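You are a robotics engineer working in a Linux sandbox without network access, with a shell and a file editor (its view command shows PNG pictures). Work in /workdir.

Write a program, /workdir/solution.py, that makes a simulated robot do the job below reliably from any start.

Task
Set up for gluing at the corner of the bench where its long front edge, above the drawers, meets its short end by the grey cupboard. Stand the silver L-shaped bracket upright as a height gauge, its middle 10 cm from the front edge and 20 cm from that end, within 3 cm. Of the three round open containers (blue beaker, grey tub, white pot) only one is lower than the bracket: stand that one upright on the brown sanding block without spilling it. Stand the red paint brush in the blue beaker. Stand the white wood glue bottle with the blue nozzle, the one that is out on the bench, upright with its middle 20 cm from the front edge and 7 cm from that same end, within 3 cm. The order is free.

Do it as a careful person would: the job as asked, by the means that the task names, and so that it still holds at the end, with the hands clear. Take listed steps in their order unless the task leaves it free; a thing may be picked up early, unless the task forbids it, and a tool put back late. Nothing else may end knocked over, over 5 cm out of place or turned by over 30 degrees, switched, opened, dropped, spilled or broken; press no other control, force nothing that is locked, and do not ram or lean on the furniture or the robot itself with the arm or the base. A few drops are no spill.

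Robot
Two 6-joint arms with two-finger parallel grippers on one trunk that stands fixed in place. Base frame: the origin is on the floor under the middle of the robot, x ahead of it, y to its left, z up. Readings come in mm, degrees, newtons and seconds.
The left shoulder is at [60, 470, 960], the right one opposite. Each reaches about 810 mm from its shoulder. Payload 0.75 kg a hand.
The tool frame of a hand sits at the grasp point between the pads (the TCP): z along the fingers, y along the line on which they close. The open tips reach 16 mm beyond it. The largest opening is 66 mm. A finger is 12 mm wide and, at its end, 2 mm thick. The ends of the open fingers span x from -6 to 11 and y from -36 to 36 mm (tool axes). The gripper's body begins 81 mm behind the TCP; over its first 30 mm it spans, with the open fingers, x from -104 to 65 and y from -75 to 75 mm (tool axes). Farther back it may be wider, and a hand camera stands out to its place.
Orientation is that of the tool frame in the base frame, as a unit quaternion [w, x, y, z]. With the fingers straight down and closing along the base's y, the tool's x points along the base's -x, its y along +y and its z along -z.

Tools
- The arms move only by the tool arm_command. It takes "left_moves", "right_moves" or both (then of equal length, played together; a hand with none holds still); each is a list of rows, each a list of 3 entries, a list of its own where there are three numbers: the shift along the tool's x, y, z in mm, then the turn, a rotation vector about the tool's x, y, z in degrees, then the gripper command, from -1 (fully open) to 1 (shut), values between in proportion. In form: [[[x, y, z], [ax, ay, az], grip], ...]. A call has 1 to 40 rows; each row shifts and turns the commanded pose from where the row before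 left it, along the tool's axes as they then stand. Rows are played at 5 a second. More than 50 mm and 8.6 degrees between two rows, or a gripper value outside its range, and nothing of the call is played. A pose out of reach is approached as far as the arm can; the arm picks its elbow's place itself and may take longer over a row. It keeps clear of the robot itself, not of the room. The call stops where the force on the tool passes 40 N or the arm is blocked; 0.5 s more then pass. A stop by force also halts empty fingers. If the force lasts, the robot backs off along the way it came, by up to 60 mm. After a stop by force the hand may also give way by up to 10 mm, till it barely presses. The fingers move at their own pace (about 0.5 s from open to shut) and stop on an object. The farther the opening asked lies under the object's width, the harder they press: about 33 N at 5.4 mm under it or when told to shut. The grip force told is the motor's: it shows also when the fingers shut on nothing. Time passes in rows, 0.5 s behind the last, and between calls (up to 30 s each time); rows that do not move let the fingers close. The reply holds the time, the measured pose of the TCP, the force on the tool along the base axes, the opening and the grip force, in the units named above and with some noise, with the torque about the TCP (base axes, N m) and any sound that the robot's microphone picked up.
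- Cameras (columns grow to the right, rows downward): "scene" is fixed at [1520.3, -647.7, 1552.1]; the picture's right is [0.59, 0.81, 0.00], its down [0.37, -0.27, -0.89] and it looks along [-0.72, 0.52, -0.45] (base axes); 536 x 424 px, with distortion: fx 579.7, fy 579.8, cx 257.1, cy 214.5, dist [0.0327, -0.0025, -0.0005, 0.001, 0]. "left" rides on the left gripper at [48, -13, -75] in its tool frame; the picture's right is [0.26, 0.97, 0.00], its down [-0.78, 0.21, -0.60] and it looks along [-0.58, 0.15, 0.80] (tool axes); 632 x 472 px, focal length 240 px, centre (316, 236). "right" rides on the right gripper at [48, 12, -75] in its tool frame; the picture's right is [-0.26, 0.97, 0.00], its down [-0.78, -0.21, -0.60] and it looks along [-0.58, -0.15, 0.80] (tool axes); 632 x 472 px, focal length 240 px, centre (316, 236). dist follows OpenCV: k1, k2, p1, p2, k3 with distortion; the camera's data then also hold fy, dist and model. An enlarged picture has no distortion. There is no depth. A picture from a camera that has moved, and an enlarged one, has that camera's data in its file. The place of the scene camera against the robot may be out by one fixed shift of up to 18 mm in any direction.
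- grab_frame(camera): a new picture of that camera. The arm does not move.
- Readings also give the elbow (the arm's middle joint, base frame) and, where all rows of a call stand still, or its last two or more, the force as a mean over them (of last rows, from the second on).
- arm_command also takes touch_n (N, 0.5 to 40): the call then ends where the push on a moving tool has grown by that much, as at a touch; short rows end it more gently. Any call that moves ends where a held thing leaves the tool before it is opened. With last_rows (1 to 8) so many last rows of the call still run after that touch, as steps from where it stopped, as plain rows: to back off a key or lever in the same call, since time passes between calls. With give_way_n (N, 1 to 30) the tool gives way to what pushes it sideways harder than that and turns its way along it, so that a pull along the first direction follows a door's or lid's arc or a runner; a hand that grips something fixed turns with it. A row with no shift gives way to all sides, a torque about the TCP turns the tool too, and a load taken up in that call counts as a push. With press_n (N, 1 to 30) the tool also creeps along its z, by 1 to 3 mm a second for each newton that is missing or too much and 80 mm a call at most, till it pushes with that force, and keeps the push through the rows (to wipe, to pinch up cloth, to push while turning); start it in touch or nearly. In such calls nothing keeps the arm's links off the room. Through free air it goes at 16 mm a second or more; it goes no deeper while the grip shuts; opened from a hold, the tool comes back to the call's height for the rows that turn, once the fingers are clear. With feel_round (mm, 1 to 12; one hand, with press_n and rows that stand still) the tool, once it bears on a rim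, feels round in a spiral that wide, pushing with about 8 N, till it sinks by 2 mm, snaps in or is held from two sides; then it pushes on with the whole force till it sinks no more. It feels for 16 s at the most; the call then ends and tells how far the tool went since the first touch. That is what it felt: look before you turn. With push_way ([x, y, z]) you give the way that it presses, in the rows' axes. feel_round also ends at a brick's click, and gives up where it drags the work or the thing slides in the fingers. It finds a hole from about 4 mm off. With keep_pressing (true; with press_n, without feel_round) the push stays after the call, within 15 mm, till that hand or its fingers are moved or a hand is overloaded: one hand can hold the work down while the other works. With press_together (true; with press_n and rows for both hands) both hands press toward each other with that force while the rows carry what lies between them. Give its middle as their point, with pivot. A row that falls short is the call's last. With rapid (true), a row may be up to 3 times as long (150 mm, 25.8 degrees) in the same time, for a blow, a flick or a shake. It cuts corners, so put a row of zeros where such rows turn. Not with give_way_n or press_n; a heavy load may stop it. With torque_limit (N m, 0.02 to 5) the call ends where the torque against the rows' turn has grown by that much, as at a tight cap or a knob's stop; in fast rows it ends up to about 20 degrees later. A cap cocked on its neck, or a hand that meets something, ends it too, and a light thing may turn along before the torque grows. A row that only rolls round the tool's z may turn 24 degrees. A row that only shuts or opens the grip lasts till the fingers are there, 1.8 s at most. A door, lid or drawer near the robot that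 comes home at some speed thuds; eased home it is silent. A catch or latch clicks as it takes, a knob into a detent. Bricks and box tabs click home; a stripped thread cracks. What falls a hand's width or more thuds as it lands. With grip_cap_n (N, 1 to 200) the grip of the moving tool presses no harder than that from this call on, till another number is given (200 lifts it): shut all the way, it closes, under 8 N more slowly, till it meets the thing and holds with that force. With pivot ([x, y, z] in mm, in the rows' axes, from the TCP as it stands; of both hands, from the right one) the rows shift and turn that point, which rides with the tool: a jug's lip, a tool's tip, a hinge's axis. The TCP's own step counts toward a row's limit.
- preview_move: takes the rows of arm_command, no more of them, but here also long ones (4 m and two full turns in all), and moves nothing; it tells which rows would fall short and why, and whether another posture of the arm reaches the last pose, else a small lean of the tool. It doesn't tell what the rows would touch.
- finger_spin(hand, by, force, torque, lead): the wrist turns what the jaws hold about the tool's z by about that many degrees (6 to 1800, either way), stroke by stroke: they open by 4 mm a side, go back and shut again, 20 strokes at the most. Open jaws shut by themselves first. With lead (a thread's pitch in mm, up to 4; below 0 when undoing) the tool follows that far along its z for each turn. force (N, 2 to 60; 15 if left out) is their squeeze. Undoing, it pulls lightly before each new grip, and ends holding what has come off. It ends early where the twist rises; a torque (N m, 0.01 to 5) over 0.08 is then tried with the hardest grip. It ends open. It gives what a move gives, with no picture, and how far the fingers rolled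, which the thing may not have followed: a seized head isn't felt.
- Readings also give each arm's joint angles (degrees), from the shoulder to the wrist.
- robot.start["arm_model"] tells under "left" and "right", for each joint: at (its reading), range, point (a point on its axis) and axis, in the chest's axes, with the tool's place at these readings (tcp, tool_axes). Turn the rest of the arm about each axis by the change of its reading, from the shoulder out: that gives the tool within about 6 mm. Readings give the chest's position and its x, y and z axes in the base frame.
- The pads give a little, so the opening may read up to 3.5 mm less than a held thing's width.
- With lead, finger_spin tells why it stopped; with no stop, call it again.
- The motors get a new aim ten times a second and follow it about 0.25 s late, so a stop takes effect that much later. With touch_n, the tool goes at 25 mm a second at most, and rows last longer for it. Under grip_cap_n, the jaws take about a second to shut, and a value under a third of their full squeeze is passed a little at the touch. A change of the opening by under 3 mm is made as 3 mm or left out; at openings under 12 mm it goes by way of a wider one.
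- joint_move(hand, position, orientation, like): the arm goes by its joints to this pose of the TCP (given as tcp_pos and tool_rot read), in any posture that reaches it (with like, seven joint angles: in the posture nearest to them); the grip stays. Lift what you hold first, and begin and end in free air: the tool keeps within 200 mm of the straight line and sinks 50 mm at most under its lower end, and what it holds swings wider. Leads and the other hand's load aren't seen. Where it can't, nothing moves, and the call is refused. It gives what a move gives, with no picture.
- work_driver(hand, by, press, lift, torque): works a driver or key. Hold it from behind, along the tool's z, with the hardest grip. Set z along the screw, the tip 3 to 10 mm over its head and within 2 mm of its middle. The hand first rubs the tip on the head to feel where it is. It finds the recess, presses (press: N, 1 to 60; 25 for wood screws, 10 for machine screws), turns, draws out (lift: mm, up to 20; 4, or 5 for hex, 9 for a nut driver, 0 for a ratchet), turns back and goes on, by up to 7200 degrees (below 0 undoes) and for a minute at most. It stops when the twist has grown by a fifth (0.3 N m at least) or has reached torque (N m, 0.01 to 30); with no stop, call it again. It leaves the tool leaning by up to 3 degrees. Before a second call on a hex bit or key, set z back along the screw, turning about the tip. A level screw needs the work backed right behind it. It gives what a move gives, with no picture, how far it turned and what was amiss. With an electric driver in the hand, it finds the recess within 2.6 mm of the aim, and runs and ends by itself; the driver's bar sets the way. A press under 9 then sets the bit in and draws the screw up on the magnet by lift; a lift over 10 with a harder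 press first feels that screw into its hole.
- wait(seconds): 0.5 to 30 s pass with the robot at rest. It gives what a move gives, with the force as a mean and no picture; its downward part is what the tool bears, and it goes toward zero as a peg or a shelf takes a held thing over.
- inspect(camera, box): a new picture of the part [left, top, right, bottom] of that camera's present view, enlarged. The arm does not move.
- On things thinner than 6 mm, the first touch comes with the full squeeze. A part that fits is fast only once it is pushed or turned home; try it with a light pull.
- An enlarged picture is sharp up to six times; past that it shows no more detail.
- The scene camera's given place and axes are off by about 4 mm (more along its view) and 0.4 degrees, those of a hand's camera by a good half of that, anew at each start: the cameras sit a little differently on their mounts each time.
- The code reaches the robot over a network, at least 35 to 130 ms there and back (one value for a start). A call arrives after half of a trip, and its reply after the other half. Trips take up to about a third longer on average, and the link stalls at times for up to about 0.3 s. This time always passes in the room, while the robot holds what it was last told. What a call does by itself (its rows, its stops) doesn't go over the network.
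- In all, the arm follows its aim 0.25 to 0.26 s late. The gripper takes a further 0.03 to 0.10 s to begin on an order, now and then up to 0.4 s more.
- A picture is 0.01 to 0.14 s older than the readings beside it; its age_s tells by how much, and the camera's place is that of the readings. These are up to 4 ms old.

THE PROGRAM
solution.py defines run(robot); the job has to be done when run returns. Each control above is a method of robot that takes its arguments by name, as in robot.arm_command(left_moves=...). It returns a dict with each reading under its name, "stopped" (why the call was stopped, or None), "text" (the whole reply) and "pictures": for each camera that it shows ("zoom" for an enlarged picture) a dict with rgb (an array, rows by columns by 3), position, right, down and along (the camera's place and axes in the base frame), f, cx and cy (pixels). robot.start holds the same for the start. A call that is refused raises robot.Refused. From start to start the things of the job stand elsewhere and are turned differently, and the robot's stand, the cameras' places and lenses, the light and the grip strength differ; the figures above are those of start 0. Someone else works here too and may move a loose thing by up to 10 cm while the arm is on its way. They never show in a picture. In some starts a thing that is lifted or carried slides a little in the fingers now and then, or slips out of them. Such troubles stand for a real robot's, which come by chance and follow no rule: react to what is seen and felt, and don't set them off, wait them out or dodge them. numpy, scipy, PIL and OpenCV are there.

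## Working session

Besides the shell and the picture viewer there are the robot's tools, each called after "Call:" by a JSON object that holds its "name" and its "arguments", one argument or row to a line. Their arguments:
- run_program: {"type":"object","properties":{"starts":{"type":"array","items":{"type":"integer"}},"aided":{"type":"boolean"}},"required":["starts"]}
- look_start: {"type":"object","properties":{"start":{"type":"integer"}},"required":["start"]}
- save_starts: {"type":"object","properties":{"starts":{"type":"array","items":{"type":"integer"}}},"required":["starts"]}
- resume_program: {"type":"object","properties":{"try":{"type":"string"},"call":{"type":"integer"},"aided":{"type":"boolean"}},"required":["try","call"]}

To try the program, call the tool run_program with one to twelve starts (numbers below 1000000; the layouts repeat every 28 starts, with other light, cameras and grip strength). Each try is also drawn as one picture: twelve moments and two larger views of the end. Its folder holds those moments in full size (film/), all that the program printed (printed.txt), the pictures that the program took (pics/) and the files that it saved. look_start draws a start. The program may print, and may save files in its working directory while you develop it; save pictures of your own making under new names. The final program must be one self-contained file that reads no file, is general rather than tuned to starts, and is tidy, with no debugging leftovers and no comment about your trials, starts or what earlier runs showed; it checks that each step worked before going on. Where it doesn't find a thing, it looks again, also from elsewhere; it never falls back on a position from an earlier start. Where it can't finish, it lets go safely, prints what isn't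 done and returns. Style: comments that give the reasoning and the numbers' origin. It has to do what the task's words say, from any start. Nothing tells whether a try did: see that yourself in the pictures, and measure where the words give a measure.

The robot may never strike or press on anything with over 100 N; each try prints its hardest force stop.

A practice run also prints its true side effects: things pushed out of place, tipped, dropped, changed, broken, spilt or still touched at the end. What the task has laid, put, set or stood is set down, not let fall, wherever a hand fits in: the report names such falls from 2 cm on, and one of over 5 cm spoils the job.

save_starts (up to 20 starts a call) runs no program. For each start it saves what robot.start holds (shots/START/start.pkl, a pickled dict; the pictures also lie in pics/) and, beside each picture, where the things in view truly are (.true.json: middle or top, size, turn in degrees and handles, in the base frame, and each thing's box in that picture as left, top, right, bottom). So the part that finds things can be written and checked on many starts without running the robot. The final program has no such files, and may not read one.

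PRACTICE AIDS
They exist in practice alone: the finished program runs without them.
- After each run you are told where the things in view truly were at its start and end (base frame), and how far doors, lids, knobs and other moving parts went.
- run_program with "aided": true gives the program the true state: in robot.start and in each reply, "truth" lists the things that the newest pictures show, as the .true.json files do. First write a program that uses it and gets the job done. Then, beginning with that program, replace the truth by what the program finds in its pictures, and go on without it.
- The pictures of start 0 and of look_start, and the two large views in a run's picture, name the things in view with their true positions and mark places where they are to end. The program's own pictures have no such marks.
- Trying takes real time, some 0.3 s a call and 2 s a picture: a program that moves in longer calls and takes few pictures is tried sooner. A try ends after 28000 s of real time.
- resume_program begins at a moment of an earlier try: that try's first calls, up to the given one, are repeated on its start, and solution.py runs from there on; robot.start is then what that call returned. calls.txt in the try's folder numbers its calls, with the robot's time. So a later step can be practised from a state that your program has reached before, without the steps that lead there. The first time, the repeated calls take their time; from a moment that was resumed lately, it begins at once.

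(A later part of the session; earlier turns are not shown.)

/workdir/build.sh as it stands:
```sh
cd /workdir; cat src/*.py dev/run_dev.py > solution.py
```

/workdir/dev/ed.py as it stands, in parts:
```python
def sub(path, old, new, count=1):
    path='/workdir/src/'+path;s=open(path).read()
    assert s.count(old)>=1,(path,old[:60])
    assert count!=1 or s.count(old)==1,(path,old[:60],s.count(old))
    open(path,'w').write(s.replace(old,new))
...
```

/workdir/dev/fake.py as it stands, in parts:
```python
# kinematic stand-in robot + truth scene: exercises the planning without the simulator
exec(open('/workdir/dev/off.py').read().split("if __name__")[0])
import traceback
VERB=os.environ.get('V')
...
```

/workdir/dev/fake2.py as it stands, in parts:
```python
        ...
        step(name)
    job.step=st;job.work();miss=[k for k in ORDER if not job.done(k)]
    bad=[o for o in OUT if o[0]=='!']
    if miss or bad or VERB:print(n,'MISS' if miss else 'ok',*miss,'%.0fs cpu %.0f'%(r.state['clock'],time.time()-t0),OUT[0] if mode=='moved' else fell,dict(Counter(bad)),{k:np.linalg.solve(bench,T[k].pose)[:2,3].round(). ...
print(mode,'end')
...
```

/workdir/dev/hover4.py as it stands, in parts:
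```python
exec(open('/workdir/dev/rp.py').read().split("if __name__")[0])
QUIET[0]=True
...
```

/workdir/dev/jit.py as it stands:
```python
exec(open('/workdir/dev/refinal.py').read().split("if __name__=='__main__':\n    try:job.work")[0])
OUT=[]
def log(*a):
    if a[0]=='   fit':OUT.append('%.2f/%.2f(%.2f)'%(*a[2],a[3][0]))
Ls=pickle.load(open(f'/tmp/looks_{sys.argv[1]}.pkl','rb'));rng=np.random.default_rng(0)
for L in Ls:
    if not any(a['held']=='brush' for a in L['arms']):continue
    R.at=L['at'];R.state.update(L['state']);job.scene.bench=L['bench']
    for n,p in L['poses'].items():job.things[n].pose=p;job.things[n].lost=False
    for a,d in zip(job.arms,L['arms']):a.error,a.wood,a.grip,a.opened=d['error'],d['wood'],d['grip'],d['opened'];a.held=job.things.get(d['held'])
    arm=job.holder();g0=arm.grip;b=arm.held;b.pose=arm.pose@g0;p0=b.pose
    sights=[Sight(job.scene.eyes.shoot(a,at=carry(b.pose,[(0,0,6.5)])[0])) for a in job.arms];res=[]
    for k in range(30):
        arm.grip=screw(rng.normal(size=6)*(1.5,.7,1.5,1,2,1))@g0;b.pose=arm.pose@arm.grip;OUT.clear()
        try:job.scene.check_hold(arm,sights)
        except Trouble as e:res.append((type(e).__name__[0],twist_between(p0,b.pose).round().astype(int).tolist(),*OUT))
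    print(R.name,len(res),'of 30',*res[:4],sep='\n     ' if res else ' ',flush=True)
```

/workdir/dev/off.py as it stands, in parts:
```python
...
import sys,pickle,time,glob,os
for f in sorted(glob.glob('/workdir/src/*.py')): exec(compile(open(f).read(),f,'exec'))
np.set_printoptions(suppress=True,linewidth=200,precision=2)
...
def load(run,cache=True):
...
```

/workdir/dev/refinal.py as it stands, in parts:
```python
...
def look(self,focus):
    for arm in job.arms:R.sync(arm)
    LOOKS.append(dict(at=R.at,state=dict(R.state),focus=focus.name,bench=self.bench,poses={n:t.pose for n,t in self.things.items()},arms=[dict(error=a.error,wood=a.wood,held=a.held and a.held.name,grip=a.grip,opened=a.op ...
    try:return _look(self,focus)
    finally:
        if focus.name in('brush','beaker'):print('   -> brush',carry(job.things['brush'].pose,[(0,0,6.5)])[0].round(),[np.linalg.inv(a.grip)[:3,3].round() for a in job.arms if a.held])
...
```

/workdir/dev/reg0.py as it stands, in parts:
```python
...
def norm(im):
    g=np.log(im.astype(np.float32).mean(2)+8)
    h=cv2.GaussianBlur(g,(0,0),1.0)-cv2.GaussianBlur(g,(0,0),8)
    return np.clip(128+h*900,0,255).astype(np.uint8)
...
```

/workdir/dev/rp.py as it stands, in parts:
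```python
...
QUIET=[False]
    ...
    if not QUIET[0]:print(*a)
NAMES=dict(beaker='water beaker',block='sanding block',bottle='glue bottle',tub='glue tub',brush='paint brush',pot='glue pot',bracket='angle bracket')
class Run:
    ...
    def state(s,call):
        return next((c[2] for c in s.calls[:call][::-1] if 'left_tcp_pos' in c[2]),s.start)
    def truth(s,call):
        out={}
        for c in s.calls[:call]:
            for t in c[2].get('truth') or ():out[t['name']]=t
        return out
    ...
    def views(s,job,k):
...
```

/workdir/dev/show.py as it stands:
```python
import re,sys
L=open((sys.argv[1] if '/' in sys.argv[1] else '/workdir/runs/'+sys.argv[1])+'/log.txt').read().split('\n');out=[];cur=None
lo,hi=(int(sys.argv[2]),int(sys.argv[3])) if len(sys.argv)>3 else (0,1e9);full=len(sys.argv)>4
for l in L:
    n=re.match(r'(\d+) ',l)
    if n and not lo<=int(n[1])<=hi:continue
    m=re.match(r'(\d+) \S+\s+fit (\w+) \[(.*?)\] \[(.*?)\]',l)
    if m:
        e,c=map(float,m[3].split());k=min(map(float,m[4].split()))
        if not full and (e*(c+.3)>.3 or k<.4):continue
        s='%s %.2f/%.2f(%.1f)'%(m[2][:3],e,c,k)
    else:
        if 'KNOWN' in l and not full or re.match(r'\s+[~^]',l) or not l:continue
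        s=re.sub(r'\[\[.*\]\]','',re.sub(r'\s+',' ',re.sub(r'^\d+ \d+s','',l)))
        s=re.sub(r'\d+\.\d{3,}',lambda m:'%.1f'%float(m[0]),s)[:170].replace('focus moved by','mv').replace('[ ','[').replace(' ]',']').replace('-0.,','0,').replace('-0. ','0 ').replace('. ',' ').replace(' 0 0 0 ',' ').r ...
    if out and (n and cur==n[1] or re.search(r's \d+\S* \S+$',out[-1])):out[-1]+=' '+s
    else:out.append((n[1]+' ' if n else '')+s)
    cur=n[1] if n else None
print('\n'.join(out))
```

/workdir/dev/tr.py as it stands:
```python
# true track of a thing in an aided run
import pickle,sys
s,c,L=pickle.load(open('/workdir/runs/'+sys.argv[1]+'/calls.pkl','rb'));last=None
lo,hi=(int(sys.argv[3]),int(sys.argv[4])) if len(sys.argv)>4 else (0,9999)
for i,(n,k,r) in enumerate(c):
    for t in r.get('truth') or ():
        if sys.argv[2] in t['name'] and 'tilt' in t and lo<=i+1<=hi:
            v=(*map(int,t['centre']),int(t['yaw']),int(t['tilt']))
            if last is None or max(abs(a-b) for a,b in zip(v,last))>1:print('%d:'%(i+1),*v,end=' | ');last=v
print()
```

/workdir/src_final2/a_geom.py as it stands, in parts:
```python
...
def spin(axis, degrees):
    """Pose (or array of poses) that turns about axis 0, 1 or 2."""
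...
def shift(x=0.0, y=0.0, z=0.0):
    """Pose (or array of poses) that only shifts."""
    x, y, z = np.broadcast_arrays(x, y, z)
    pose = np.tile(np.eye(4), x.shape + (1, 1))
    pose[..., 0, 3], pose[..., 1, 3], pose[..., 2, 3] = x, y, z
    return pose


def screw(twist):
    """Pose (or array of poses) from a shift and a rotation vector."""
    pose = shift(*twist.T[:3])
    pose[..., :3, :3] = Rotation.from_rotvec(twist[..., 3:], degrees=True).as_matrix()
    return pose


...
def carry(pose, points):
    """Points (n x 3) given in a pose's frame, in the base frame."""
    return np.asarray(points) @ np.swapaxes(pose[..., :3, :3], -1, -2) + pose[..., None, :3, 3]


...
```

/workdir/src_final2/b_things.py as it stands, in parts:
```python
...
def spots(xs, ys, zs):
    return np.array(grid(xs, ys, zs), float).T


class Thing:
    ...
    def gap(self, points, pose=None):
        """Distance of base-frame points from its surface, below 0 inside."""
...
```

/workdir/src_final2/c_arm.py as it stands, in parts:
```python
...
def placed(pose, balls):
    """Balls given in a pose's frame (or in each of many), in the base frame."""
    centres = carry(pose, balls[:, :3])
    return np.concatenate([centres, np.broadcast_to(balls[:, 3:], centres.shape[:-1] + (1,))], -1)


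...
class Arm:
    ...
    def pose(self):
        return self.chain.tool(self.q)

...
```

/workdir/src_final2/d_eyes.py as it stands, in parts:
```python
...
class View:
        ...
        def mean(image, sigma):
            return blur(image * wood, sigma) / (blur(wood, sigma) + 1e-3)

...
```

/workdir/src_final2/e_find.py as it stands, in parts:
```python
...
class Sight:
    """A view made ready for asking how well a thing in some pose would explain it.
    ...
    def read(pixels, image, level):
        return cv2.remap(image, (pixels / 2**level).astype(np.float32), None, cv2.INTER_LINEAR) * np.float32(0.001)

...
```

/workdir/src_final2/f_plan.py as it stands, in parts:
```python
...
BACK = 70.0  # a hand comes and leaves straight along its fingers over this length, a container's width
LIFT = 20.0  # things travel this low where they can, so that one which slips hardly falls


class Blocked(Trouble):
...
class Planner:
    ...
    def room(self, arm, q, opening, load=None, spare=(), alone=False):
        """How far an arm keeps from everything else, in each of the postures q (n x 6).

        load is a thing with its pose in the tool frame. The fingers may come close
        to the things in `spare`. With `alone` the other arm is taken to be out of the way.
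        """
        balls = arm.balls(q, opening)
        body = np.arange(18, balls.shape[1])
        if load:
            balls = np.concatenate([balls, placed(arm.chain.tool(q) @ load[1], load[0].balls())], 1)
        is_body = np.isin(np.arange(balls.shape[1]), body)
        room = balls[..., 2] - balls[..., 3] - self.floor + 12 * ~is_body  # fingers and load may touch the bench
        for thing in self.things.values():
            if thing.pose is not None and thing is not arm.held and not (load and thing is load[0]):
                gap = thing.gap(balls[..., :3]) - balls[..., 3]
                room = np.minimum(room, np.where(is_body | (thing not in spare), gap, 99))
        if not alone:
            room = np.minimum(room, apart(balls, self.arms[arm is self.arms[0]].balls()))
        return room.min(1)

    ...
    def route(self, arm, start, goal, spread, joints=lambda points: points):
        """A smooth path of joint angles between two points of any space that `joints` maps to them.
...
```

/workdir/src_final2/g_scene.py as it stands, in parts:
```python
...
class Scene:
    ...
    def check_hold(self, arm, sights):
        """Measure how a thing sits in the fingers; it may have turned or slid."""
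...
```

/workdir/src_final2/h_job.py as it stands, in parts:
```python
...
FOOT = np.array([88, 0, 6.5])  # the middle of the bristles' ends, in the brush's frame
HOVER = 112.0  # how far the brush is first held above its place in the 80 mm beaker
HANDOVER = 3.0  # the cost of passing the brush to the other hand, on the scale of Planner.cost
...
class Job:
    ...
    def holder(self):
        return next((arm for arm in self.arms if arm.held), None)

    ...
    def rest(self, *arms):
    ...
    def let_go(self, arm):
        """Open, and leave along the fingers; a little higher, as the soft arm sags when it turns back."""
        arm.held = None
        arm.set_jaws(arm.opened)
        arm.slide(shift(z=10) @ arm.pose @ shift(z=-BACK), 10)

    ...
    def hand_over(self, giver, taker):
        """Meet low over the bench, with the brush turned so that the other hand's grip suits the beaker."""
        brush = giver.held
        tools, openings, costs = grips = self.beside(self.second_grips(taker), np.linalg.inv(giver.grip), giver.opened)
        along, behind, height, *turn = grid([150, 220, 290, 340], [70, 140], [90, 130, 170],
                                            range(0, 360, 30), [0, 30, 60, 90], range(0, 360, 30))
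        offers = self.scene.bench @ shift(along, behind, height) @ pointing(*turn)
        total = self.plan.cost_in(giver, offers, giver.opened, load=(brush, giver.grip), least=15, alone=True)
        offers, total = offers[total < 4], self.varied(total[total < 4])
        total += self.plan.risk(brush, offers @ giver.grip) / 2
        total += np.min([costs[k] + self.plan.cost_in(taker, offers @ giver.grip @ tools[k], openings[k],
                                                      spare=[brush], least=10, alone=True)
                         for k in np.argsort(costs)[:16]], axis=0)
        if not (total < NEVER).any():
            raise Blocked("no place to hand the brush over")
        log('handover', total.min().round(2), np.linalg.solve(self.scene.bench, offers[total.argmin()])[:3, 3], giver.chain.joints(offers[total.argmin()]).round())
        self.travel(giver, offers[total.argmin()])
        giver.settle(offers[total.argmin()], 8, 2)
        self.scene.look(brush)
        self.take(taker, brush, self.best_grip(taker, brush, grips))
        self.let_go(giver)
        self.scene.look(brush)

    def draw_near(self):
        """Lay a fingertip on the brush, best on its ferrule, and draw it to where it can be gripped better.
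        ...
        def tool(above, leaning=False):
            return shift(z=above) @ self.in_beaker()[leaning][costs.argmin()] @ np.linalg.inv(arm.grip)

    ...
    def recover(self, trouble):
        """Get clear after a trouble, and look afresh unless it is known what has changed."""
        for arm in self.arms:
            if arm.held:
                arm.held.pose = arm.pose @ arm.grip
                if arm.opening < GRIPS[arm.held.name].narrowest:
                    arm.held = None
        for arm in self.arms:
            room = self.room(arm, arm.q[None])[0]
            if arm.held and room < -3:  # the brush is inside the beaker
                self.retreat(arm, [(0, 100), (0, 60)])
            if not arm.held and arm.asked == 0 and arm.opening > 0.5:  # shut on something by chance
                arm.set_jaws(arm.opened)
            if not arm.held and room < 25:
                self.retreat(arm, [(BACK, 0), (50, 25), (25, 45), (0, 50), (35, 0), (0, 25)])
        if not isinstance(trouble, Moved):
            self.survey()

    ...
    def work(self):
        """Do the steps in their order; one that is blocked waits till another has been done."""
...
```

```bash
cd /workdir; export OMP_NUM_THREADS=1 OPENBLAS_NUM_THREADS=1; cat > dev/hold2.py <<'E'
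# in-hand fits of the brush from jittered grips (and with injected slides): error of its middle against the truth, by kind of look
exec(open('/workdir/dev/rp.py').read().split("if __name__")[0])
QUIET[0]=True;res=[]
for run in sys.argv[2:]:
    r=Run(run);L=r.looks[1];tr=r.truth(L['call']);ns=['beaker','pot','block','bracket'];rng=np.random.default_rng(0)
    A=np.array([L['poses'][n][:2,3] for n in ns]);B=np.array([tr[NAMES[n]]['centre'][:2] for n in ns]);off=np.r_[(B-A).mean(0),0];last=None;n=0
    for k,L in enumerate(r.looks):
        held=[a['held'] for a in L['arms']]
        if L['kind']!='look' or 'brush' not in held:last=None;continue
        side=held.index('brush');n=0 if last is None else n+1
        kind='hover' if L['focus']=='beaker' else 'lift' if last is None else 'after' if side!=last else 'offer' if n==1 else 'take';last=side
        job=r.job(k);arm=job.holder();t=arm.held;sights=[Sight(v) for v in r.views(job,k)];g0=arm.grip;true=r.truth(L['call']+2)['paint brush']['centre']-off
        for trial in range(5):
            arm.grip=screw(rng.normal(size=6)*(1.5,.7,1.5,1,2,1))@g0
            if trial>2:
                d=np.linalg.inv(arm.pose)[:3,2]*[1,0,1] if trial==3 else g0[:3,0]*[1,0,1]*rng.choice([-1,1])
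                arm.grip=shift(*(d/max(np.linalg.norm(d),.5)*rng.uniform(8,22)))@spin(1,rng.normal()*5)@g0
            t.pose=arm.pose@arm.grip;flag='';e0=np.linalg.norm(carry(t.pose,[(0,0,6.5)])[0]-true)
            try:job.scene.check_hold(arm,sights)
            except Moved:flag='M'
            except Trouble:flag='T'
            res.append((run[-11:],L['call'],kind,trial>2,flag,e0,np.linalg.norm(carry(t.pose,[(0,0,6.5)])[0]-true)))
pickle.dump(res,open(sys.argv[1],'wb'))
E
cat > dev/hold2.sh <<'E'
cd /workdir; export OMP_NUM_THREADS=1 OPENBLAS_NUM_THREADS=1
python3 dev/hold2.py /tmp/h1.pkl runs/021_* runs/030_start{1004,2001,2002,2013,2052} runs/035_* & python3 dev/hold2.py /tmp/h2.pkl runs/022_* runs/030_start{2075,2090,2091,2097,2098}; wait
python3 - <<'F'
import pickle,numpy as np
R=[x for f in('/tmp/h1.pkl','/tmp/h2.pkl') for x in pickle.load(open(f,'rb'))]
for inj in(0,1):
  for kind in('lift','offer','take','after','hover'):
    X=[x for x in R if x[2]==kind and x[3]==inj];e=np.array([x[5:] for x in X])
    print('inj' if inj else '   ','%-6s'%kind,len(X),'M',sum(x[4]=='M' for x in X),'T',sum(x[4]=='T' for x in X),'before',np.percentile(e[:,0],[50,90,100]).round(),'after',np.percentile(e[:,1],[50,90,100]).round(),'worse by 8:',(e[:,1]>e[:,0]+8).sum())
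print(sorted({(x[0],x[1],x[2],x[3],x[4]) for x in R if x[6]>x[5]+8}))
F
E
time bash dev/hold2.sh
```

```text
    lift   102 M 2 T 0 before [ 5.  8. 11.] after [4. 7. 9.] worse by 8: 0
    offer  72 M 1 T 0 before [ 5.  7. 10.] after [ 5.  7. 17.] worse by 8: 1
    take   225 M 2 T 0 before [ 5.  8. 12.] after [ 4.  7. 11.] worse by 8: 0
    after  72 M 2 T 0 before [ 5.  8. 12.] after [ 4.  7. 35.] worse by 8: 1
    hover  186 M 4 T 0 before [ 5.  9. 13.] after [ 3.  6. 10.] worse by 8: 0
inj lift   68 M 57 T 0 before [17. 20. 28.] after [ 5. 18. 59.] worse by 8: 1
inj offer  48 M 27 T 3 before [17. 26. 28.] after [ 8. 26. 41.] worse by 8: 1
inj take   150 M 113 T 1 before [17. 24. 28.] after [ 6. 20. 33.] worse by 8: 1
inj after  48 M 42 T 2 before [20. 28. 33.] after [ 4. 24. 87.] worse by 8: 3
inj hover  124 M 107 T 0 before [14. 23. 26.] after [ 3. 10. 12.] worse by 8: 0
[('021_start44', 306, 'after', True, 'M'), ('022_start55', 208, 'take', True, 'M'), ('022_start55', 215, 'after', True, 'M'), ('022_start59', 197, 'offer', True, 'M'), ('022_start61', 271, 'offer', False, 'M'), ('022_start62', 178, 'lift', True, 'M'), ('022_start63', 223, 'after', True, 'M'), ('5_start3012', 304, 'after', False, 'M')]
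real	2m44.336s
user	5m5.810s
sys	0m2.556s
```

```bash
cd /workdir; export OMP_NUM_THREADS=1 OPENBLAS_NUM_THREADS=1; python3 dev/tr.py 035_start3012 bracket | cut -c1-300; python3 dev/tr.py 035_start3012 'paint brush' 225 330 | cut -c1-900; cat dev/ed.py; diff -r src src_final2 && echo same
python3 - <<'E'
exec(open('/workdir/dev/ed.py').read())
sub('h_job.py','''        self.let_go(giver)
        self.scene.look(brush)
''','''        self.let_go(giver)
        self.rest(giver)  # from close by, both cameras see the brush end-on and cannot tell how far it sticks out
        self.scene.look(brush)
''')
sub('h_job.py','HOVER = 112.0  # how far the brush is first held above its place in the 80 mm beaker','HOVER = 135.0  # the brush is first held this far above its place: 76 mm to the rim, SLIDE, and 34 to spare')
sub('f_plan.py','''LIFT = 20.0  # things travel this low where they can, so that one which slips hardly falls
''','''LIFT = 20.0  # things travel this low where they can, so that one which slips hardly falls
SLIDE = 25.0  # a held brush may stick out farther than is known, by about the length of a pad
''')
sub('f_plan.py','''            balls = np.concatenate([balls, placed(arm.chain.tool(q) @ load[1], load[0].balls())], 1)
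''','''            points = load[0].balls()
            points = np.vstack([points, points[points[:, 0] > 80] + (SLIDE, 0, 0, 0)])  # only bristles lie so far out
            balls = np.concatenate([balls, placed(arm.chain.tool(q) @ load[1], points)], 1)
''')
E
diff -r src src_final2
```

```text
1: 525 313 880 110 0 | 71: 485 245 880 108 0 | 166: 483 246 894 109 1 | 167: 485 245 900 109 0 | 172: 459 37 906 60 2 | 177: 460 37 893 59 2 | 178: 462 36 880 60 1 | 
225: 709 -168 857 -113 0 | 272: 707 -167 857 -115 1 | 273: 702 -168 857 -114 0 | 274: 703 -167 863 -114 1 | 275: 707 -165 877 -114 2 | 277: 708 -165 879 -114 2 | 280: 542 -43 931 -84 23 | 285: 543 -43 933 -84 23 | 286: 544 -42 938 -84 24 | 292: 544 -41 940 -84 24 | 302: 545 -42 942 -85 24 | 304: 545 -42 940 -84 25 | 309: 546 -42 937 -84 25 | 312: 514 114 1051 -65 98 | 313: 509 116 1050 -79 98 | 318: 507 121 1034 -75 95 | 319: 507 119 1034 -72 96 | 324: 507 123 1028 -68 94 | 325: 506 123 1024 -67 94 | 326: 508 120 948 -92 92 | 327: 513 101 941 107 78 | 328: 512 100 940 105 77 | 329: 512 97 936 101 68 | 
def sub(path, old, new, count=1):
    path='/workdir/src/'+path;s=open(path).read()
    assert s.count(old)>=1,(path,old[:60])
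    assert count!=1 or s.count(old)==1,(path,old[:60],s.count(old))
    open(path,'w').write(s.replace(old,new))
def between(path,a,b,new):
    path='/workdir/src/'+path;s=open(path).read();i=s.index(a);j=s.index(b,i) if b else len(s)
    open(path,'w').write(s[:i]+new+s[j:])
same
diff -r src/f_plan.py src_final2/f_plan.py
7d6
< SLIDE = 25.0  # a held brush may stick out farther than is known, by about the length of a pad
36,38c35
<             points = load[0].balls()
<             points = np.vstack([points, points[points[:, 0] > 80] + (SLIDE, 0, 0, 0)])  # only bristles lie so far out
<             balls = np.concatenate([balls, placed(arm.chain.tool(q) @ load[1], points)], 1)
---
>             balls = np.concatenate([balls, placed(arm.chain.tool(q) @ load[1], load[0].balls())], 1)
diff -r src/h_job.py src_final2/h_job.py
16c16
< HOVER = 135.0  # the brush is first held this far above its place: 76 mm to the rim, SLIDE, and 34 to spare
---
> HOVER = 112.0  # how far the brush is first held above its place in the 80 mm beaker
404d403
<         self.rest(giver)  # from close by, both cameras see the brush end-on and cannot tell how far it sticks out
```

```bash
cd /workdir; export OMP_NUM_THREADS=1 OPENBLAS_NUM_THREADS=1; head -8 dev/off.py; python3 - <<'E'
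exec(open('/workdir/dev/ed.py').read())
sub('h_job.py','# the brush is inside the beaker','# the brush is in the beaker, or just over it')
s=open('/workdir/dev/off.py').read()
if 'SRC' not in s:
    s=s.replace("glob.glob('/workdir/src/*.py')","glob.glob('/workdir/'+__import__('os').environ.get('SRC','src')+'/*.py')");open('/workdir/dev/off.py','w').write(s)
# fake2 with the least gap between a brush that sticks out 30 mm more and the other things
s=open('/workdir/dev/fake2.py').read()
s=s.replace("    job.step=st;job.work()","""    GAP=[99];route=job.plan.route
    def rt(arm,*a,**k):
        q=route(arm,*a,**k)
        if arm.held is T['brush']:
            P=arm.chain.tool(q)@arm.grip
            if abs(P[-1,2,0])>.9:
                pts=carry(P@shift(30),spots(np.arange(50,89,6),np.arange(-20,21,10),[0,13]))
                GAP[0]=min(GAP[0],min(T[k].gap(pts).min() for k in('beaker','tub','pot','bracket','bottle')))
        return q
    job.plan.route=rt
    job.step=st;job.work()""")
s=s.replace("    if miss or bad or VERB:print","    print('G',n,round(GAP[0]),[o for o in OUT if o.startswith('dip')][-1:],round(r.state['clock']),flush=True)\n    if miss or bad or VERB:print")
open('/workdir/dev/fake3.py','w').write(s)
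E
grep -n SRC dev/off.py; (SRC=src_final2 timeout 560 python3 dev/fake3.py mix 0 60 > /tmp/old.txt 2>&1 &  SRC=src timeout 560 python3 dev/fake3.py mix 0 60 > /tmp/new.txt 2>&1; wait); for f in old new; do echo $f; grep '^G' /tmp/$f.txt | awk '{print $3}' | sort -n | tr '\n' ' '; echo; grep '^G' /tmp/$f.txt | grep -o "dip [0-9.]*" | awk '{print $2}' | sort -n | tr '\n' ' '; echo; grep -v -E '^G|^Trouble' /tmp/$f.txt | cut -c1-250; done
```

```text
# offline replay of a survey
import sys,pickle,time,glob,os
for f in sorted(glob.glob('/workdir/src/*.py')): exec(compile(open(f).read(),f,'exec'))
np.set_printoptions(suppress=True,linewidth=200,precision=2)
START=pickle.load(open('/workdir/shots/0/start.pkl','rb'))
class FakeRobot: start=START;Refused=KeyboardInterrupt
def start_truth(n):
    import json;out={}
3:for f in sorted(glob.glob('/workdir/'+__import__('os').environ.get('SRC','src')+'/*.py')): exec(compile(open(f).read(),f,'exec'))
old
-9 -8 -7 -7 -7 -7 -7 -7 -7 -6 -6 -6 -6 -6 -6 -6 -5 -5 -5 -5 -5 -5 -5 -5 -4 -4 -4 -4 -4 -4 -4 -4 -3 -3 -3 -3 -2 -2 -1 -1 -1 0 0 0 1 1 1 2 2 3 8 99 
0.01 0.01 0.01 0.01 0.01 0.01 0.01 0.01 0.01 0.01 0.01 0.01 0.01 0.07 0.07 0.08 0.08 0.08 0.08 0.08 0.08 0.08 0.08 0.09 0.1 0.13 0.15 0.15 0.16 0.2 0.22 0.24 0.27 0.28 0.31 0.37 0.37 0.51 0.57 0.77 0.78 0.78 0.82 0.86 0.93 0.93 0.95 0.97 1.6 1.98 3.36 
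36 MISS brush 117s cpu 11 [] {'!TROUBLE no way to grip the brush': 6} {'brush': [504, 133]}
new
7 8 8 8 9 9 9 9 10 10 10 10 10 11 11 11 12 12 12 12 12 12 13 13 13 13 13 13 13 14 14 15 15 15 15 15 15 17 17 17 17 18 18 19 19 20 20 20 21 22 22 99 
0.01 0.01 0.01 0.01 0.01 0.01 0.01 0.01 0.01 0.01 0.01 0.01 0.07 0.07 0.07 0.08 0.08 0.08 0.08 0.08 0.08 0.08 0.08 0.08 0.09 0.09 0.1 0.1 0.1 0.1 0.18 0.2 0.24 0.3 0.32 0.35 0.44 0.45 0.54 0.77 0.77 0.87 0.98 1.08 1.21 1.21 1.24 1.37 2.08 2.39 2.39 
36 MISS brush 117s cpu 11 [] {'!TROUBLE no way to grip the brush': 6} {'brush': [504, 133]}
```

```bash
cd /workdir; sh build.sh
```

```text
(no output)
```

Call:
{"name": "run_program", "arguments": {
  "starts": [3012,3005,3002,2075,2098,55,63,44],
  "aided": true
}}

```text
start 3012: the program ran to its end; ended at 491 s after 398 calls; force stops 0; side effects: none; picture: runs/036_start3012/film.png
truly, at the start (base frame, mm): angle bracket middle [525.0, 313.0, 880.0], turned 110.0 degrees; workbench top top [1168.0, -246.0, 850.0], turned -135.0 degrees; glue pot middle [378.0, 192.0, 870.0], turned -37.0 degrees; sanding block middle [325.0, 91.0, 865.0], turned 47.0 degrees; paint brush middle [709.0, -168.0, 857.0], turned -113.0 degrees; water beaker middle [508.0, 119.0, 890.0], turned 46.0 degrees; glue bottle middle [689.0, 250.0, 937.0], turned 73.0 degrees; drawer box right wheel middle [416.0, 577.0, 842.0], turned to 0.0 degrees (shut 0.0, open 360.0)
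truly, at the end (base frame, mm): angle bracket middle [463.0, 35.0, 880.0], turned 75.0 degrees; workbench top top [1168.0, -246.0, 850.0], turned -135.0 degrees; glue pot middle [326.0, 91.0, 900.0], turned -37.0 degrees; sanding block middle [325.0, 91.0, 865.0], turned 47.0 degrees; paint brush middle [514.0, 97.0, 936.0], turned 105.0 degrees; water beaker middle [508.0, 119.0, 890.0], turned 47.0 degrees; glue bottle middle [441.0, 198.0, 937.0], turned 102.0 degrees; drawer box right wheel middle [416.0, 577.0, 842.0], turned to 0.0 degrees (shut 0.0, open 360.0)
truly, parts that move: drawer box right wheel turns from 0 (shut) to 360 (open) degrees: 0 at the start, 0 to 0 on the way, 0 at the end; mirror panel turns from 0 (shut) to 50 (open) degrees: 0 at the start, 0 to 0 on the way, 0 at the end; mirror light key slides from 0 (shut) to 3 (open) mm: -0 at the start, -0 to -0 on the way, -0 at the end; left bench drawer slides from 0 (shut) to 380 (open) mm: 0 at the start, 0 to 0 on the way, 0 at the end
Trouble: the bracket has slid in the fingers
Trouble: right arm stopped: stopped in row 10 (right hand): the held thing left the tool; the commanded pose is now the measured one
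done ['bracket', 'pot', 'brush', 'bottle']

start 3005: the program ran to its end; ended at 355 s after 298 calls; force stops 0; side effects: none; picture: runs/036_start3005/film.png
truly, at the start (base frame, mm): angle bracket middle [557.0, 226.0, 880.0], turned 47.0 degrees; workbench top top [1239.0, -317.0, 850.0], turned -135.0 degrees; glue pot middle [472.0, 134.0, 870.0], turned 117.0 degrees; sanding block middle [428.0, -37.0, 865.0], turned 134.0 degrees; paint brush middle [680.0, -218.0, 857.0], turned -122.0 degrees; water beaker middle [664.0, 64.0, 890.0], turned -152.0 degrees; glue bottle middle [660.0, 197.0, 937.0], turned -19.0 degrees
truly, at the end (base frame, mm): angle bracket middle [536.0, -26.0, 880.0], turned 0.0 degrees; workbench top top [1239.0, -317.0, 850.0], turned -135.0 degrees; glue pot middle [429.0, -38.0, 900.0], turned 88.0 degrees; sanding block middle [428.0, -37.0, 865.0], turned 134.0 degrees; paint brush middle [652.0, 45.0, 936.0], turned 58.0 degrees; water beaker middle [664.0, 65.0, 890.0], turned -153.0 degrees; glue bottle middle [512.0, 127.0, 937.0], turned -49.0 degrees; drawer box right wheel middle [486.0, 506.0, 842.0], turned to 0.0 degrees (shut 0.0, open 360.0); glue tub middle [700.0, -35.0, 893.0], turned -135.0 degrees; frontless drawer box middle [495.0, 707.0, 863.0], turned -135.0 degrees
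truly, parts that move: drawer box right wheel turns from 0 (shut) to 360 (open) degrees: 0 at the start, 0 to 0 on the way, 0 at the end; mirror panel turns from 0 (shut) to 50 (open) degrees: 0 at the start, 0 to 0 on the way, 0 at the end; left bench drawer slides from 0 (shut) to 380 (open) mm: 0 at the start, 0 to 0 on the way, 0 at the end; mirror light key slides from 0 (shut) to 3 (open) mm: -0 at the start, -0 to -0 on the way, -0 at the end
done ['bracket', 'pot', 'brush', 'bottle']

start 3002: the program ran to its end; ended at 377 s after 317 calls; force stops 0; side effects: none; picture: runs/036_start3002/film.png
truly, at the start (base frame, mm): angle bracket middle [539.0, 290.0, 880.0], turned -177.0 degrees; workbench top top [1204.0, -281.0, 850.0], turned -135.0 degrees; glue pot middle [493.0, 139.0, 870.0], turned 146.0 degrees; sanding block middle [383.0, 79.0, 865.0], turned -33.0 degrees; paint brush middle [651.0, -161.0, 857.0], turned -136.0 degrees; water beaker middle [574.0, 92.0, 890.0], turned -53.0 degrees; glue bottle middle [650.0, 277.0, 937.0], turned -112.0 degrees; glue tub middle [665.0, 0.0, 893.0], turned -135.0 degrees
truly, at the end (base frame, mm): angle bracket middle [500.0, 0.0, 880.0], turned -121.0 degrees; workbench top top [1204.0, -281.0, 850.0], turned -135.0 degrees; glue pot middle [385.0, 76.0, 900.0], turned 126.0 degrees; sanding block middle [383.0, 79.0, 865.0], turned -33.0 degrees; paint brush middle [581.0, 70.0, 936.0], turned 106.0 degrees; water beaker middle [574.0, 92.0, 890.0], turned -53.0 degrees; glue bottle middle [479.0, 166.0, 937.0], turned -147.0 degrees; drawer box right wheel middle [451.0, 542.0, 842.0], turned to 0.0 degrees (shut 0.0, open 360.0); glue tub middle [665.0,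 0.0, 893.0], turned -135.0 degrees
truly, parts that move: mirror panel turns from 0 (shut) to 50 (open) degrees: 0 at the start, 0 to 0 on the way, 0 at the end; drawer box right wheel turns from 0 (shut) to 360 (open) degrees: 0 at the start, 0 to 0 on the way, 0 at the end; mirror light key slides from 0 (shut) to 3 (open) mm: -0 at the start, -0 to -0 on the way, -0 at the end; left bench drawer slides from 0 (shut) to 380 (open) mm: 0 at the start, 0 to 0 on the way, 0 at the end
Trouble: the bracket has slid in the fingers
Trouble: the brush has moved
done ['bracket', 'pot', 'brush', 'bottle']

start 2075: the program ran to its end; ended at 398 s after 315 calls; force stops 0; side effects: none; picture: runs/036_start2075/film.png
truly, at the start (base frame, mm): angle bracket middle [496.0, 231.0, 880.0], turned -92.0 degrees; workbench top top [1168.0, -317.0, 850.0], turned -135.0 degrees; glue pot middle [538.0, 148.0, 870.0], turned 40.0 degrees; sanding block middle [341.0, 58.0, 865.0], turned 35.0 degrees; paint brush middle [697.0, -230.0, 857.0], turned -78.0 degrees; water beaker middle [613.0, 76.0, 890.0], turned 43.0 degrees; glue bottle middle [657.0, 183.0, 937.0], turned 122.0 degrees; glue tub middle [629.0, -35.0, 893.0], turned -135.0 degrees
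truly, at the end (base frame, mm): angle bracket middle [459.0, -36.0, 880.0], turned -106.0 degrees; workbench top top [1168.0, -317.0, 850.0], turned -135.0 degrees; glue pot middle [341.0, 58.0, 900.0], turned 10.0 degrees; sanding block middle [341.0, 58.0, 865.0], turned 35.0 degrees; paint brush middle [609.0, 53.0, 936.0], turned 80.0 degrees; water beaker middle [613.0, 76.0, 890.0], turned 43.0 degrees; glue bottle middle [440.0, 129.0, 937.0], turned 88.0 degrees; drawer box right wheel middle [416.0, 506.0, 842.0], turned to 0.0 degrees (shut 0.0, open 360.0); glue tub middle [629.0, -35.0, 893.0], turned -135.0 degrees; frontless drawer box middle [424.0, 707.0, 863.0], turned -135.0 degrees
truly, parts that move: drawer box right wheel turns from 0 (shut) to 360 (open) degrees: 0 at the start, 0 to 0 on the way, 0 at the end; mirror panel turns from 0 (shut) to 50 (open) degrees: 0 at the start, 0 to 0 on the way, 0 at the end; mirror light key slides from 0 (shut) to 3 (open) mm: -0 at the start, -0 to -0 on the way, -0 at the end; left bench drawer slides from 0 (shut) to 380 (open) mm: 0 at the start, 0 to 0 on the way, 0 at the end
done ['bracket', 'pot', 'brush', 'bottle']

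start 2098: the program ran to its end; ended at 337 s after 273 calls; force stops 0; side effects: none; picture: runs/036_start2098/film.png
truly, at the start (base frame, mm): angle bracket middle [481.0, 214.0, 880.0], turned 112.0 degrees; workbench top top [1168.0, -317.0, 850.0], turned -135.0 degrees; glue pot middle [411.0, 127.0, 870.0], turned -147.0 degrees; sanding block middle [335.0, 48.0, 865.0], turned -32.0 degrees; paint brush middle [531.0, -186.0, 857.0], turned -35.0 degrees; water beaker middle [535.0, 74.0, 890.0], turned 72.0 degrees; glue bottle middle [677.0, 163.0, 937.0], turned -88.0 degrees; glue tub middle [629.0, -35.0, 893.0], turned -135.0 degrees; drawer box right wheel middle [416.0, 506.0, 842.0], turned to 0.0 degrees (shut 0.0, open 360.0)
truly, at the end (base frame, mm): angle bracket middle [463.0, -35.0, 880.0], turned 60.0 degrees; workbench top top [1168.0, -317.0, 850.0], turned -135.0 degrees; glue pot middle [336.0, 49.0, 900.0], turned -171.0 degrees; sanding block middle [335.0, 48.0, 865.0], turned -32.0 degrees; paint brush middle [555.0, 86.0, 936.0], turned -150.0 degrees; water beaker middle [535.0, 74.0, 890.0], turned 72.0 degrees; glue bottle middle [442.0, 131.0, 937.0], turned -130.0 degrees; drawer box right wheel middle [416.0, 506.0, 842.0], turned to 0.0 degrees (shut 0.0, open 360.0); glue tub middle [629.0, -35.0, 893.0], turned -135.0 degrees
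truly, parts that move: drawer box right wheel turns from 0 (shut) to 360 (open) degrees: 0 at the start, 0 to 0 on the way, 0 at the end; mirror panel turns from 0 (shut) to 50 (open) degrees: 0 at the start, 0 to 0 on the way, 0 at the end; mirror light key slides from 0 (shut) to 3 (open) mm: -0 at the start, -0 to -0 on the way, -0 at the end; left bench drawer slides from 0 (shut) to 380 (open) mm: 0 at the start, 0 to 0 on the way, 0 at the end
Trouble: the pot has slid in the fingers
done ['bracket', 'pot', 'brush', 'bottle']

start 55: the program ran to its end; ended at 343 s after 294 calls; force stops 0; side effects: none; picture: runs/036_start55/film.png
truly, at the start (base frame, mm): angle bracket middle [495.0, 198.0, 880.0], turned -135.0 degrees; workbench top top [1168.0, -317.0, 850.0], turned -135.0 degrees; glue pot middle [403.0, 136.0, 870.0], turned -141.0 degrees; sanding block middle [355.0, 4.0, 865.0], turned 120.0 degrees; paint brush middle [643.0, -173.0, 857.0], turned -133.0 degrees; water beaker middle [520.0, 27.0, 890.0], turned 26.0 degrees; glue bottle middle [596.0, 254.0, 937.0], turned 120.0 degrees; glue tub middle [629.0, -35.0, 893.0], turned -135.0 degrees
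truly, at the end (base frame, mm): angle bracket middle [459.0, -36.0, 880.0], turned -91.0 degrees; workbench top top [1168.0, -317.0, 850.0], turned -135.0 degrees; glue pot middle [357.0, 2.0, 900.0], turned -151.0 degrees; sanding block middle [355.0, 4.0, 865.0], turned 119.0 degrees; paint brush middle [516.0, 5.0, 936.0], turned 78.0 degrees; water beaker middle [520.0, 27.0, 890.0], turned 26.0 degrees; glue bottle middle [443.0, 127.0, 937.0], turned 90.0 degrees; drawer box right wheel middle [416.0, 506.0, 842.0], turned to 0.0 degrees (shut 0.0, open 360.0); glue tub middle [629.0, -35.0, 893.0], turned -135.0 degrees; frontless drawer box middle [424.0, 707.0, 863.0], turned -135.0 degrees
truly, parts that move: drawer box right wheel turns from 0 (shut) to 360 (open) degrees: 0 at the start, 0 to 0 on the way, 0 at the end; mirror panel turns from 0 (shut) to 50 (open) degrees: 0 at the start, 0 to 0 on the way, 0 at the end; mirror light key slides from 0 (shut) to 3 (open) mm: -0 at the start, -0 to -0 on the way, -0 at the end
Trouble: the bracket has slid in the fingers
done ['bracket', 'pot', 'brush', 'bottle']

start 63: the program ran to its end; ended at 394 s after 312 calls; force stops 0; side effects: none; picture: runs/036_start63/film.png
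truly, at the start (base frame, mm): angle bracket middle [538.0, 144.0, 880.0], turned 117.0 degrees; workbench top top [1168.0, -317.0, 850.0], turned -135.0 degrees; glue pot middle [432.0, 115.0, 870.0], turned 176.0 degrees; sanding block middle [322.0, 30.0, 865.0], turned -119.0 degrees; paint brush middle [587.0, -136.0, 857.0], turned 135.0 degrees; water beaker middle [646.0, 93.0, 890.0], turned 38.0 degrees; glue bottle middle [599.0, 226.0, 937.0], turned -75.0 degrees; glue tub middle [629.0, -35.0, 893.0], turned -135.0 degrees; drawer box right wheel middle [416.0, 506.0, 842.0], turned to 0.0 degrees (shut 0.0, open 360.0)
truly, at the end (base frame, mm): angle bracket middle [464.0, -36.0, 880.0], turned 59.0 degrees; workbench top top [1168.0, -317.0, 850.0], turned -135.0 degrees; glue pot middle [321.0, 28.0, 900.0], turned 158.0 degrees; sanding block middle [322.0, 30.0, 865.0], turned -119.0 degrees; paint brush middle [640.0, 71.0, 936.0], turned 75.0 degrees; water beaker middle [646.0, 93.0, 890.0], turned 38.0 degrees; glue bottle middle [442.0, 131.0, 937.0], turned -107.0 degrees; drawer box right wheel middle [416.0, 506.0, 842.0], turned to 0.0 degrees (shut 0.0, open 360.0); glue tub middle [629.0, -35.0, 893.0], turned -135.0 degrees; frontless drawer box middle [424.0, 707.0, 863.0], turned -135.0 degrees
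truly, parts that move: drawer box right wheel turns from 0 (shut) to 360 (open) degrees: 0 at the start, 0 to 0 on the way, 0 at the end; mirror panel turns from 0 (shut) to 50 (open) degrees: 0 at the start, 0 to 0 on the way, 0 at the end; mirror light key slides from 0 (shut) to 3 (open) mm: -0 at the start, -0 to -0 on the way, -0 at the end
done ['bracket', 'pot', 'brush', 'bottle']

start 44: the program ran to its end; ended at 376 s after 326 calls; force stops 0; side effects: none; picture: runs/036_start44/film.png
truly, at the start (base frame, mm): angle bracket middle [525.0, 313.0, 880.0], turned 110.0 degrees; workbench top top [1168.0, -246.0, 850.0], turned -135.0 degrees; glue pot middle [378.0, 192.0, 870.0], turned -37.0 degrees; sanding block middle [325.0, 91.0, 865.0], turned 47.0 degrees; paint brush middle [709.0, -168.0, 857.0], turned -113.0 degrees; water beaker middle [508.0, 119.0, 890.0], turned 46.0 degrees; glue bottle middle [689.0, 250.0, 937.0], turned 73.0 degrees; glue tub middle [629.0, 35.0, 893.0], turned -135.0 degrees; drawer box right wheel middle [416.0, 577.0, 842.0], turned to 0.0 degrees (shut 0.0, open 360.0)
truly, at the end (base frame, mm): angle bracket middle [462.0, 33.0, 880.0], turned 74.0 degrees; workbench top top [1168.0, -246.0, 850.0], turned -135.0 degrees; glue pot middle [327.0, 94.0, 900.0], turned -35.0 degrees; sanding block middle [325.0, 91.0, 865.0], turned 47.0 degrees; paint brush middle [518.0, 98.0, 936.0], turned 117.0 degrees; water beaker middle [508.0, 118.0, 890.0], turned 46.0 degrees; glue bottle middle [442.0, 200.0, 937.0], turned 30.0 degrees; drawer box right wheel middle [416.0, 577.0, 842.0], turned to 0.0 degrees (shut 0.0, open 360.0)
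truly, parts that move: drawer box right wheel turns from 0 (shut) to 360 (open) degrees: 0 at the start, 0 to 0 on the way, 0 at the end; mirror panel turns from 0 (shut) to 50 (open) degrees: 0 at the start, 0 to 0 on the way, 0 at the end; mirror light key slides from 0 (shut) to 3 (open) mm: -0 at the start, -0 to -0 on the way, -0 at the end; left bench drawer slides from 0 (shut) to 380 (open) mm: 0 at the start, 0 to 0 on the way, 0 at the end
Trouble: the brush has slid in the fingers
done ['bracket', 'pot', 'brush', 'bottle']
```

```bash
cd /workdir; export OMP_NUM_THREADS=1 OPENBLAS_NUM_THREADS=1
sed -e 's#runs/021_\* runs/030_start{1004,2001,2002,2013,2052} runs/035_\*#runs/036_start{3012,3005,3002,2075}#' -e 's#runs/022_\* runs/030_start{2075,2090,2091,2097,2098}#runs/036_start{2098,55,63,44}#' dev/hold2.sh > /tmp/h.sh; sed -i 's/range(5):/range(int(os.environ.get("N",5))):/; s/trial>2:/trial%5>2:/; s/trial==3/trial%5==3/; s/kind,trial>2/kind,trial%5>2/' dev/hold2.py; N=15 bash /tmp/h.sh; for r in 44 3012 3002; do python3 dev/show.py 036_start$r | grep -E 'TROUBLE' | cut -c1-260; done; python3 dev/tr.py 036_start44 'paint brush' | cut -c1-700
```

```text
    lift   81 M 1 T 0 before [ 4. 10. 14.] after [ 3.  7. 13.] worse by 8: 0
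    offer  63 M 0 T 0 before [ 4.  9. 12.] after [ 3.  8. 10.] worse by 8: 0
    take   225 M 0 T 0 before [ 3.  7. 14.] after [ 3.  7. 14.] worse by 8: 0
    after  63 M 1 T 0 before [4. 5. 7.] after [3. 5. 7.] worse by 8: 0
    hover  144 M 0 T 0 before [4. 6. 9.] after [3. 5. 6.] worse by 8: 0
inj lift   54 M 40 T 1 before [16. 23. 31.] after [ 4. 15. 24.] worse by 8: 0
inj offer  42 M 38 T 0 before [15. 22. 24.] after [ 3. 12. 17.] worse by 8: 0
inj take   150 M 114 T 4 before [15. 21. 28.] after [ 4. 14. 22.] worse by 8: 0
inj after  42 M 34 T 0 before [15. 20. 27.] after [ 4. 10. 18.] worse by 8: 0
inj hover  96 M 86 T 1 before [15. 21. 23.] after [ 3.  6. 15.] worse by 8: 0
[]
204 s 0 1.2 bru 0.25/0.61(0.9) in hand [-9.7 -0.8 4.9 -0.2 5 1.6] gap 6.2 TROUBLE Moved the brush has slid in the fingers
98 in hand [-0.6 2.3 -8.2 -0.8 0.7 -0.4] gap -1.2 TROUBLE Moved the bracket has slid in the fingers STEP bracket place bracket 0.0
187 STOP stopped in row ([-5.3, -1.8, -0.5], [20, 40, 71, 49, 51, -86]) TROUBLE Trouble right arm stopped: stopped in row 10 (right hand): the held thing left the tool; the commanded pose is now the measured one
99 in hand [-0.5 -1 -9 -3.2 0.9 -0.3] gap -0.5 TROUBLE Moved the bracket has slid in the fingers STEP bracket place bracket 0.11
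165 s 70.0 2.2 bru 0.01/0.04(1.4) bru 0.01/0.04(1.4) refound brush [-33.4 67 3.9] TROUBLE Moved the brush has moved STEP brush
1: 709 -168 857 -113 0 | 176: 704 -161 857 -114 1 | 177: 697 -160 857 -113 0 | 178: 699 -160 863 -113 1 | 179: 703 -159 877 -113 2 | 184: 541 -40 933 -85 22 | 190: 541 -39 936 -85 22 | 204: 540 -39 938 -85 22 | 210: 539 -40 933 -84 23 | 216: 539 -40 931 -84 22 | 227: 539 -41 929 -84 22 | 237: 540 -42 927 -85 22 | 242: 521 110 1066 16 91 | 243: 509 119 1069 -3 90 | 244: 510 119 1074 -22 91 | 249: 507 116 1047 70 88 | 250: 509 115 1029 98 88 | 253: 509 114 1029 100 88 | 255: 509 115 1027 117 88 | 256: 507 117 947 -116 91 | 257: 519 100 942 124 77 | 258: 518 100 940 123 76 | 259: 518 98 936 117 68 | 
```

```bash
cd /workdir; python3 - <<'E'
exec(open('/workdir/dev/ed.py').read())
sub('f_plan.py','SLIDE = 25.0  # a held brush may stick out farther than is known, by about the length of a pad','SLIDE = 25.0  # a held brush may have slid out this far unseen; beyond it, the handle would leave the fingers')
E
sh final.sh; cp solution.py sol_final3.py; python3 dev/lint.py; diff sol_final2.py sol_final3.py; wc -l solution.py; grep -nE '\b(log|tell)\(|open\(|pickle|truth' solution.py | grep -v 'np.log'
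```

```text
undefined set()
1831 lines; longest 120
946a947
> SLIDE = 25.0  # a held brush may have slid out this far unseen; beyond it, the handle would leave the fingers
975c976,978
<             balls = np.concatenate([balls, placed(arm.chain.tool(q) @ load[1], load[0].balls())], 1)
---
>             points = load[0].balls()
>             points = np.vstack([points, points[points[:, 0] > 80] + (SLIDE, 0, 0, 0)])  # only bristles lie so far out
>             balls = np.concatenate([balls, placed(arm.chain.tool(q) @ load[1], points)], 1)
1259c1262
< HOVER = 112.0  # how far the brush is first held above its place in the 80 mm beaker
---
> HOVER = 135.0  # the brush is first held this far above its place: 76 mm to the rim, SLIDE, and 34 to spare
1638a1642
>         self.rest(giver)  # from close by, both cameras see the brush end-on and cannot tell how far it sticks out
1763c1767
<             if arm.held and room < -3:  # the brush is inside the beaker
---
>             if arm.held and room < -3:  # the brush is in the beaker, or just over it
1831 solution.py
748:# Ranges of log(red / green), log(green / blue) and log brightness, each less that of the
```

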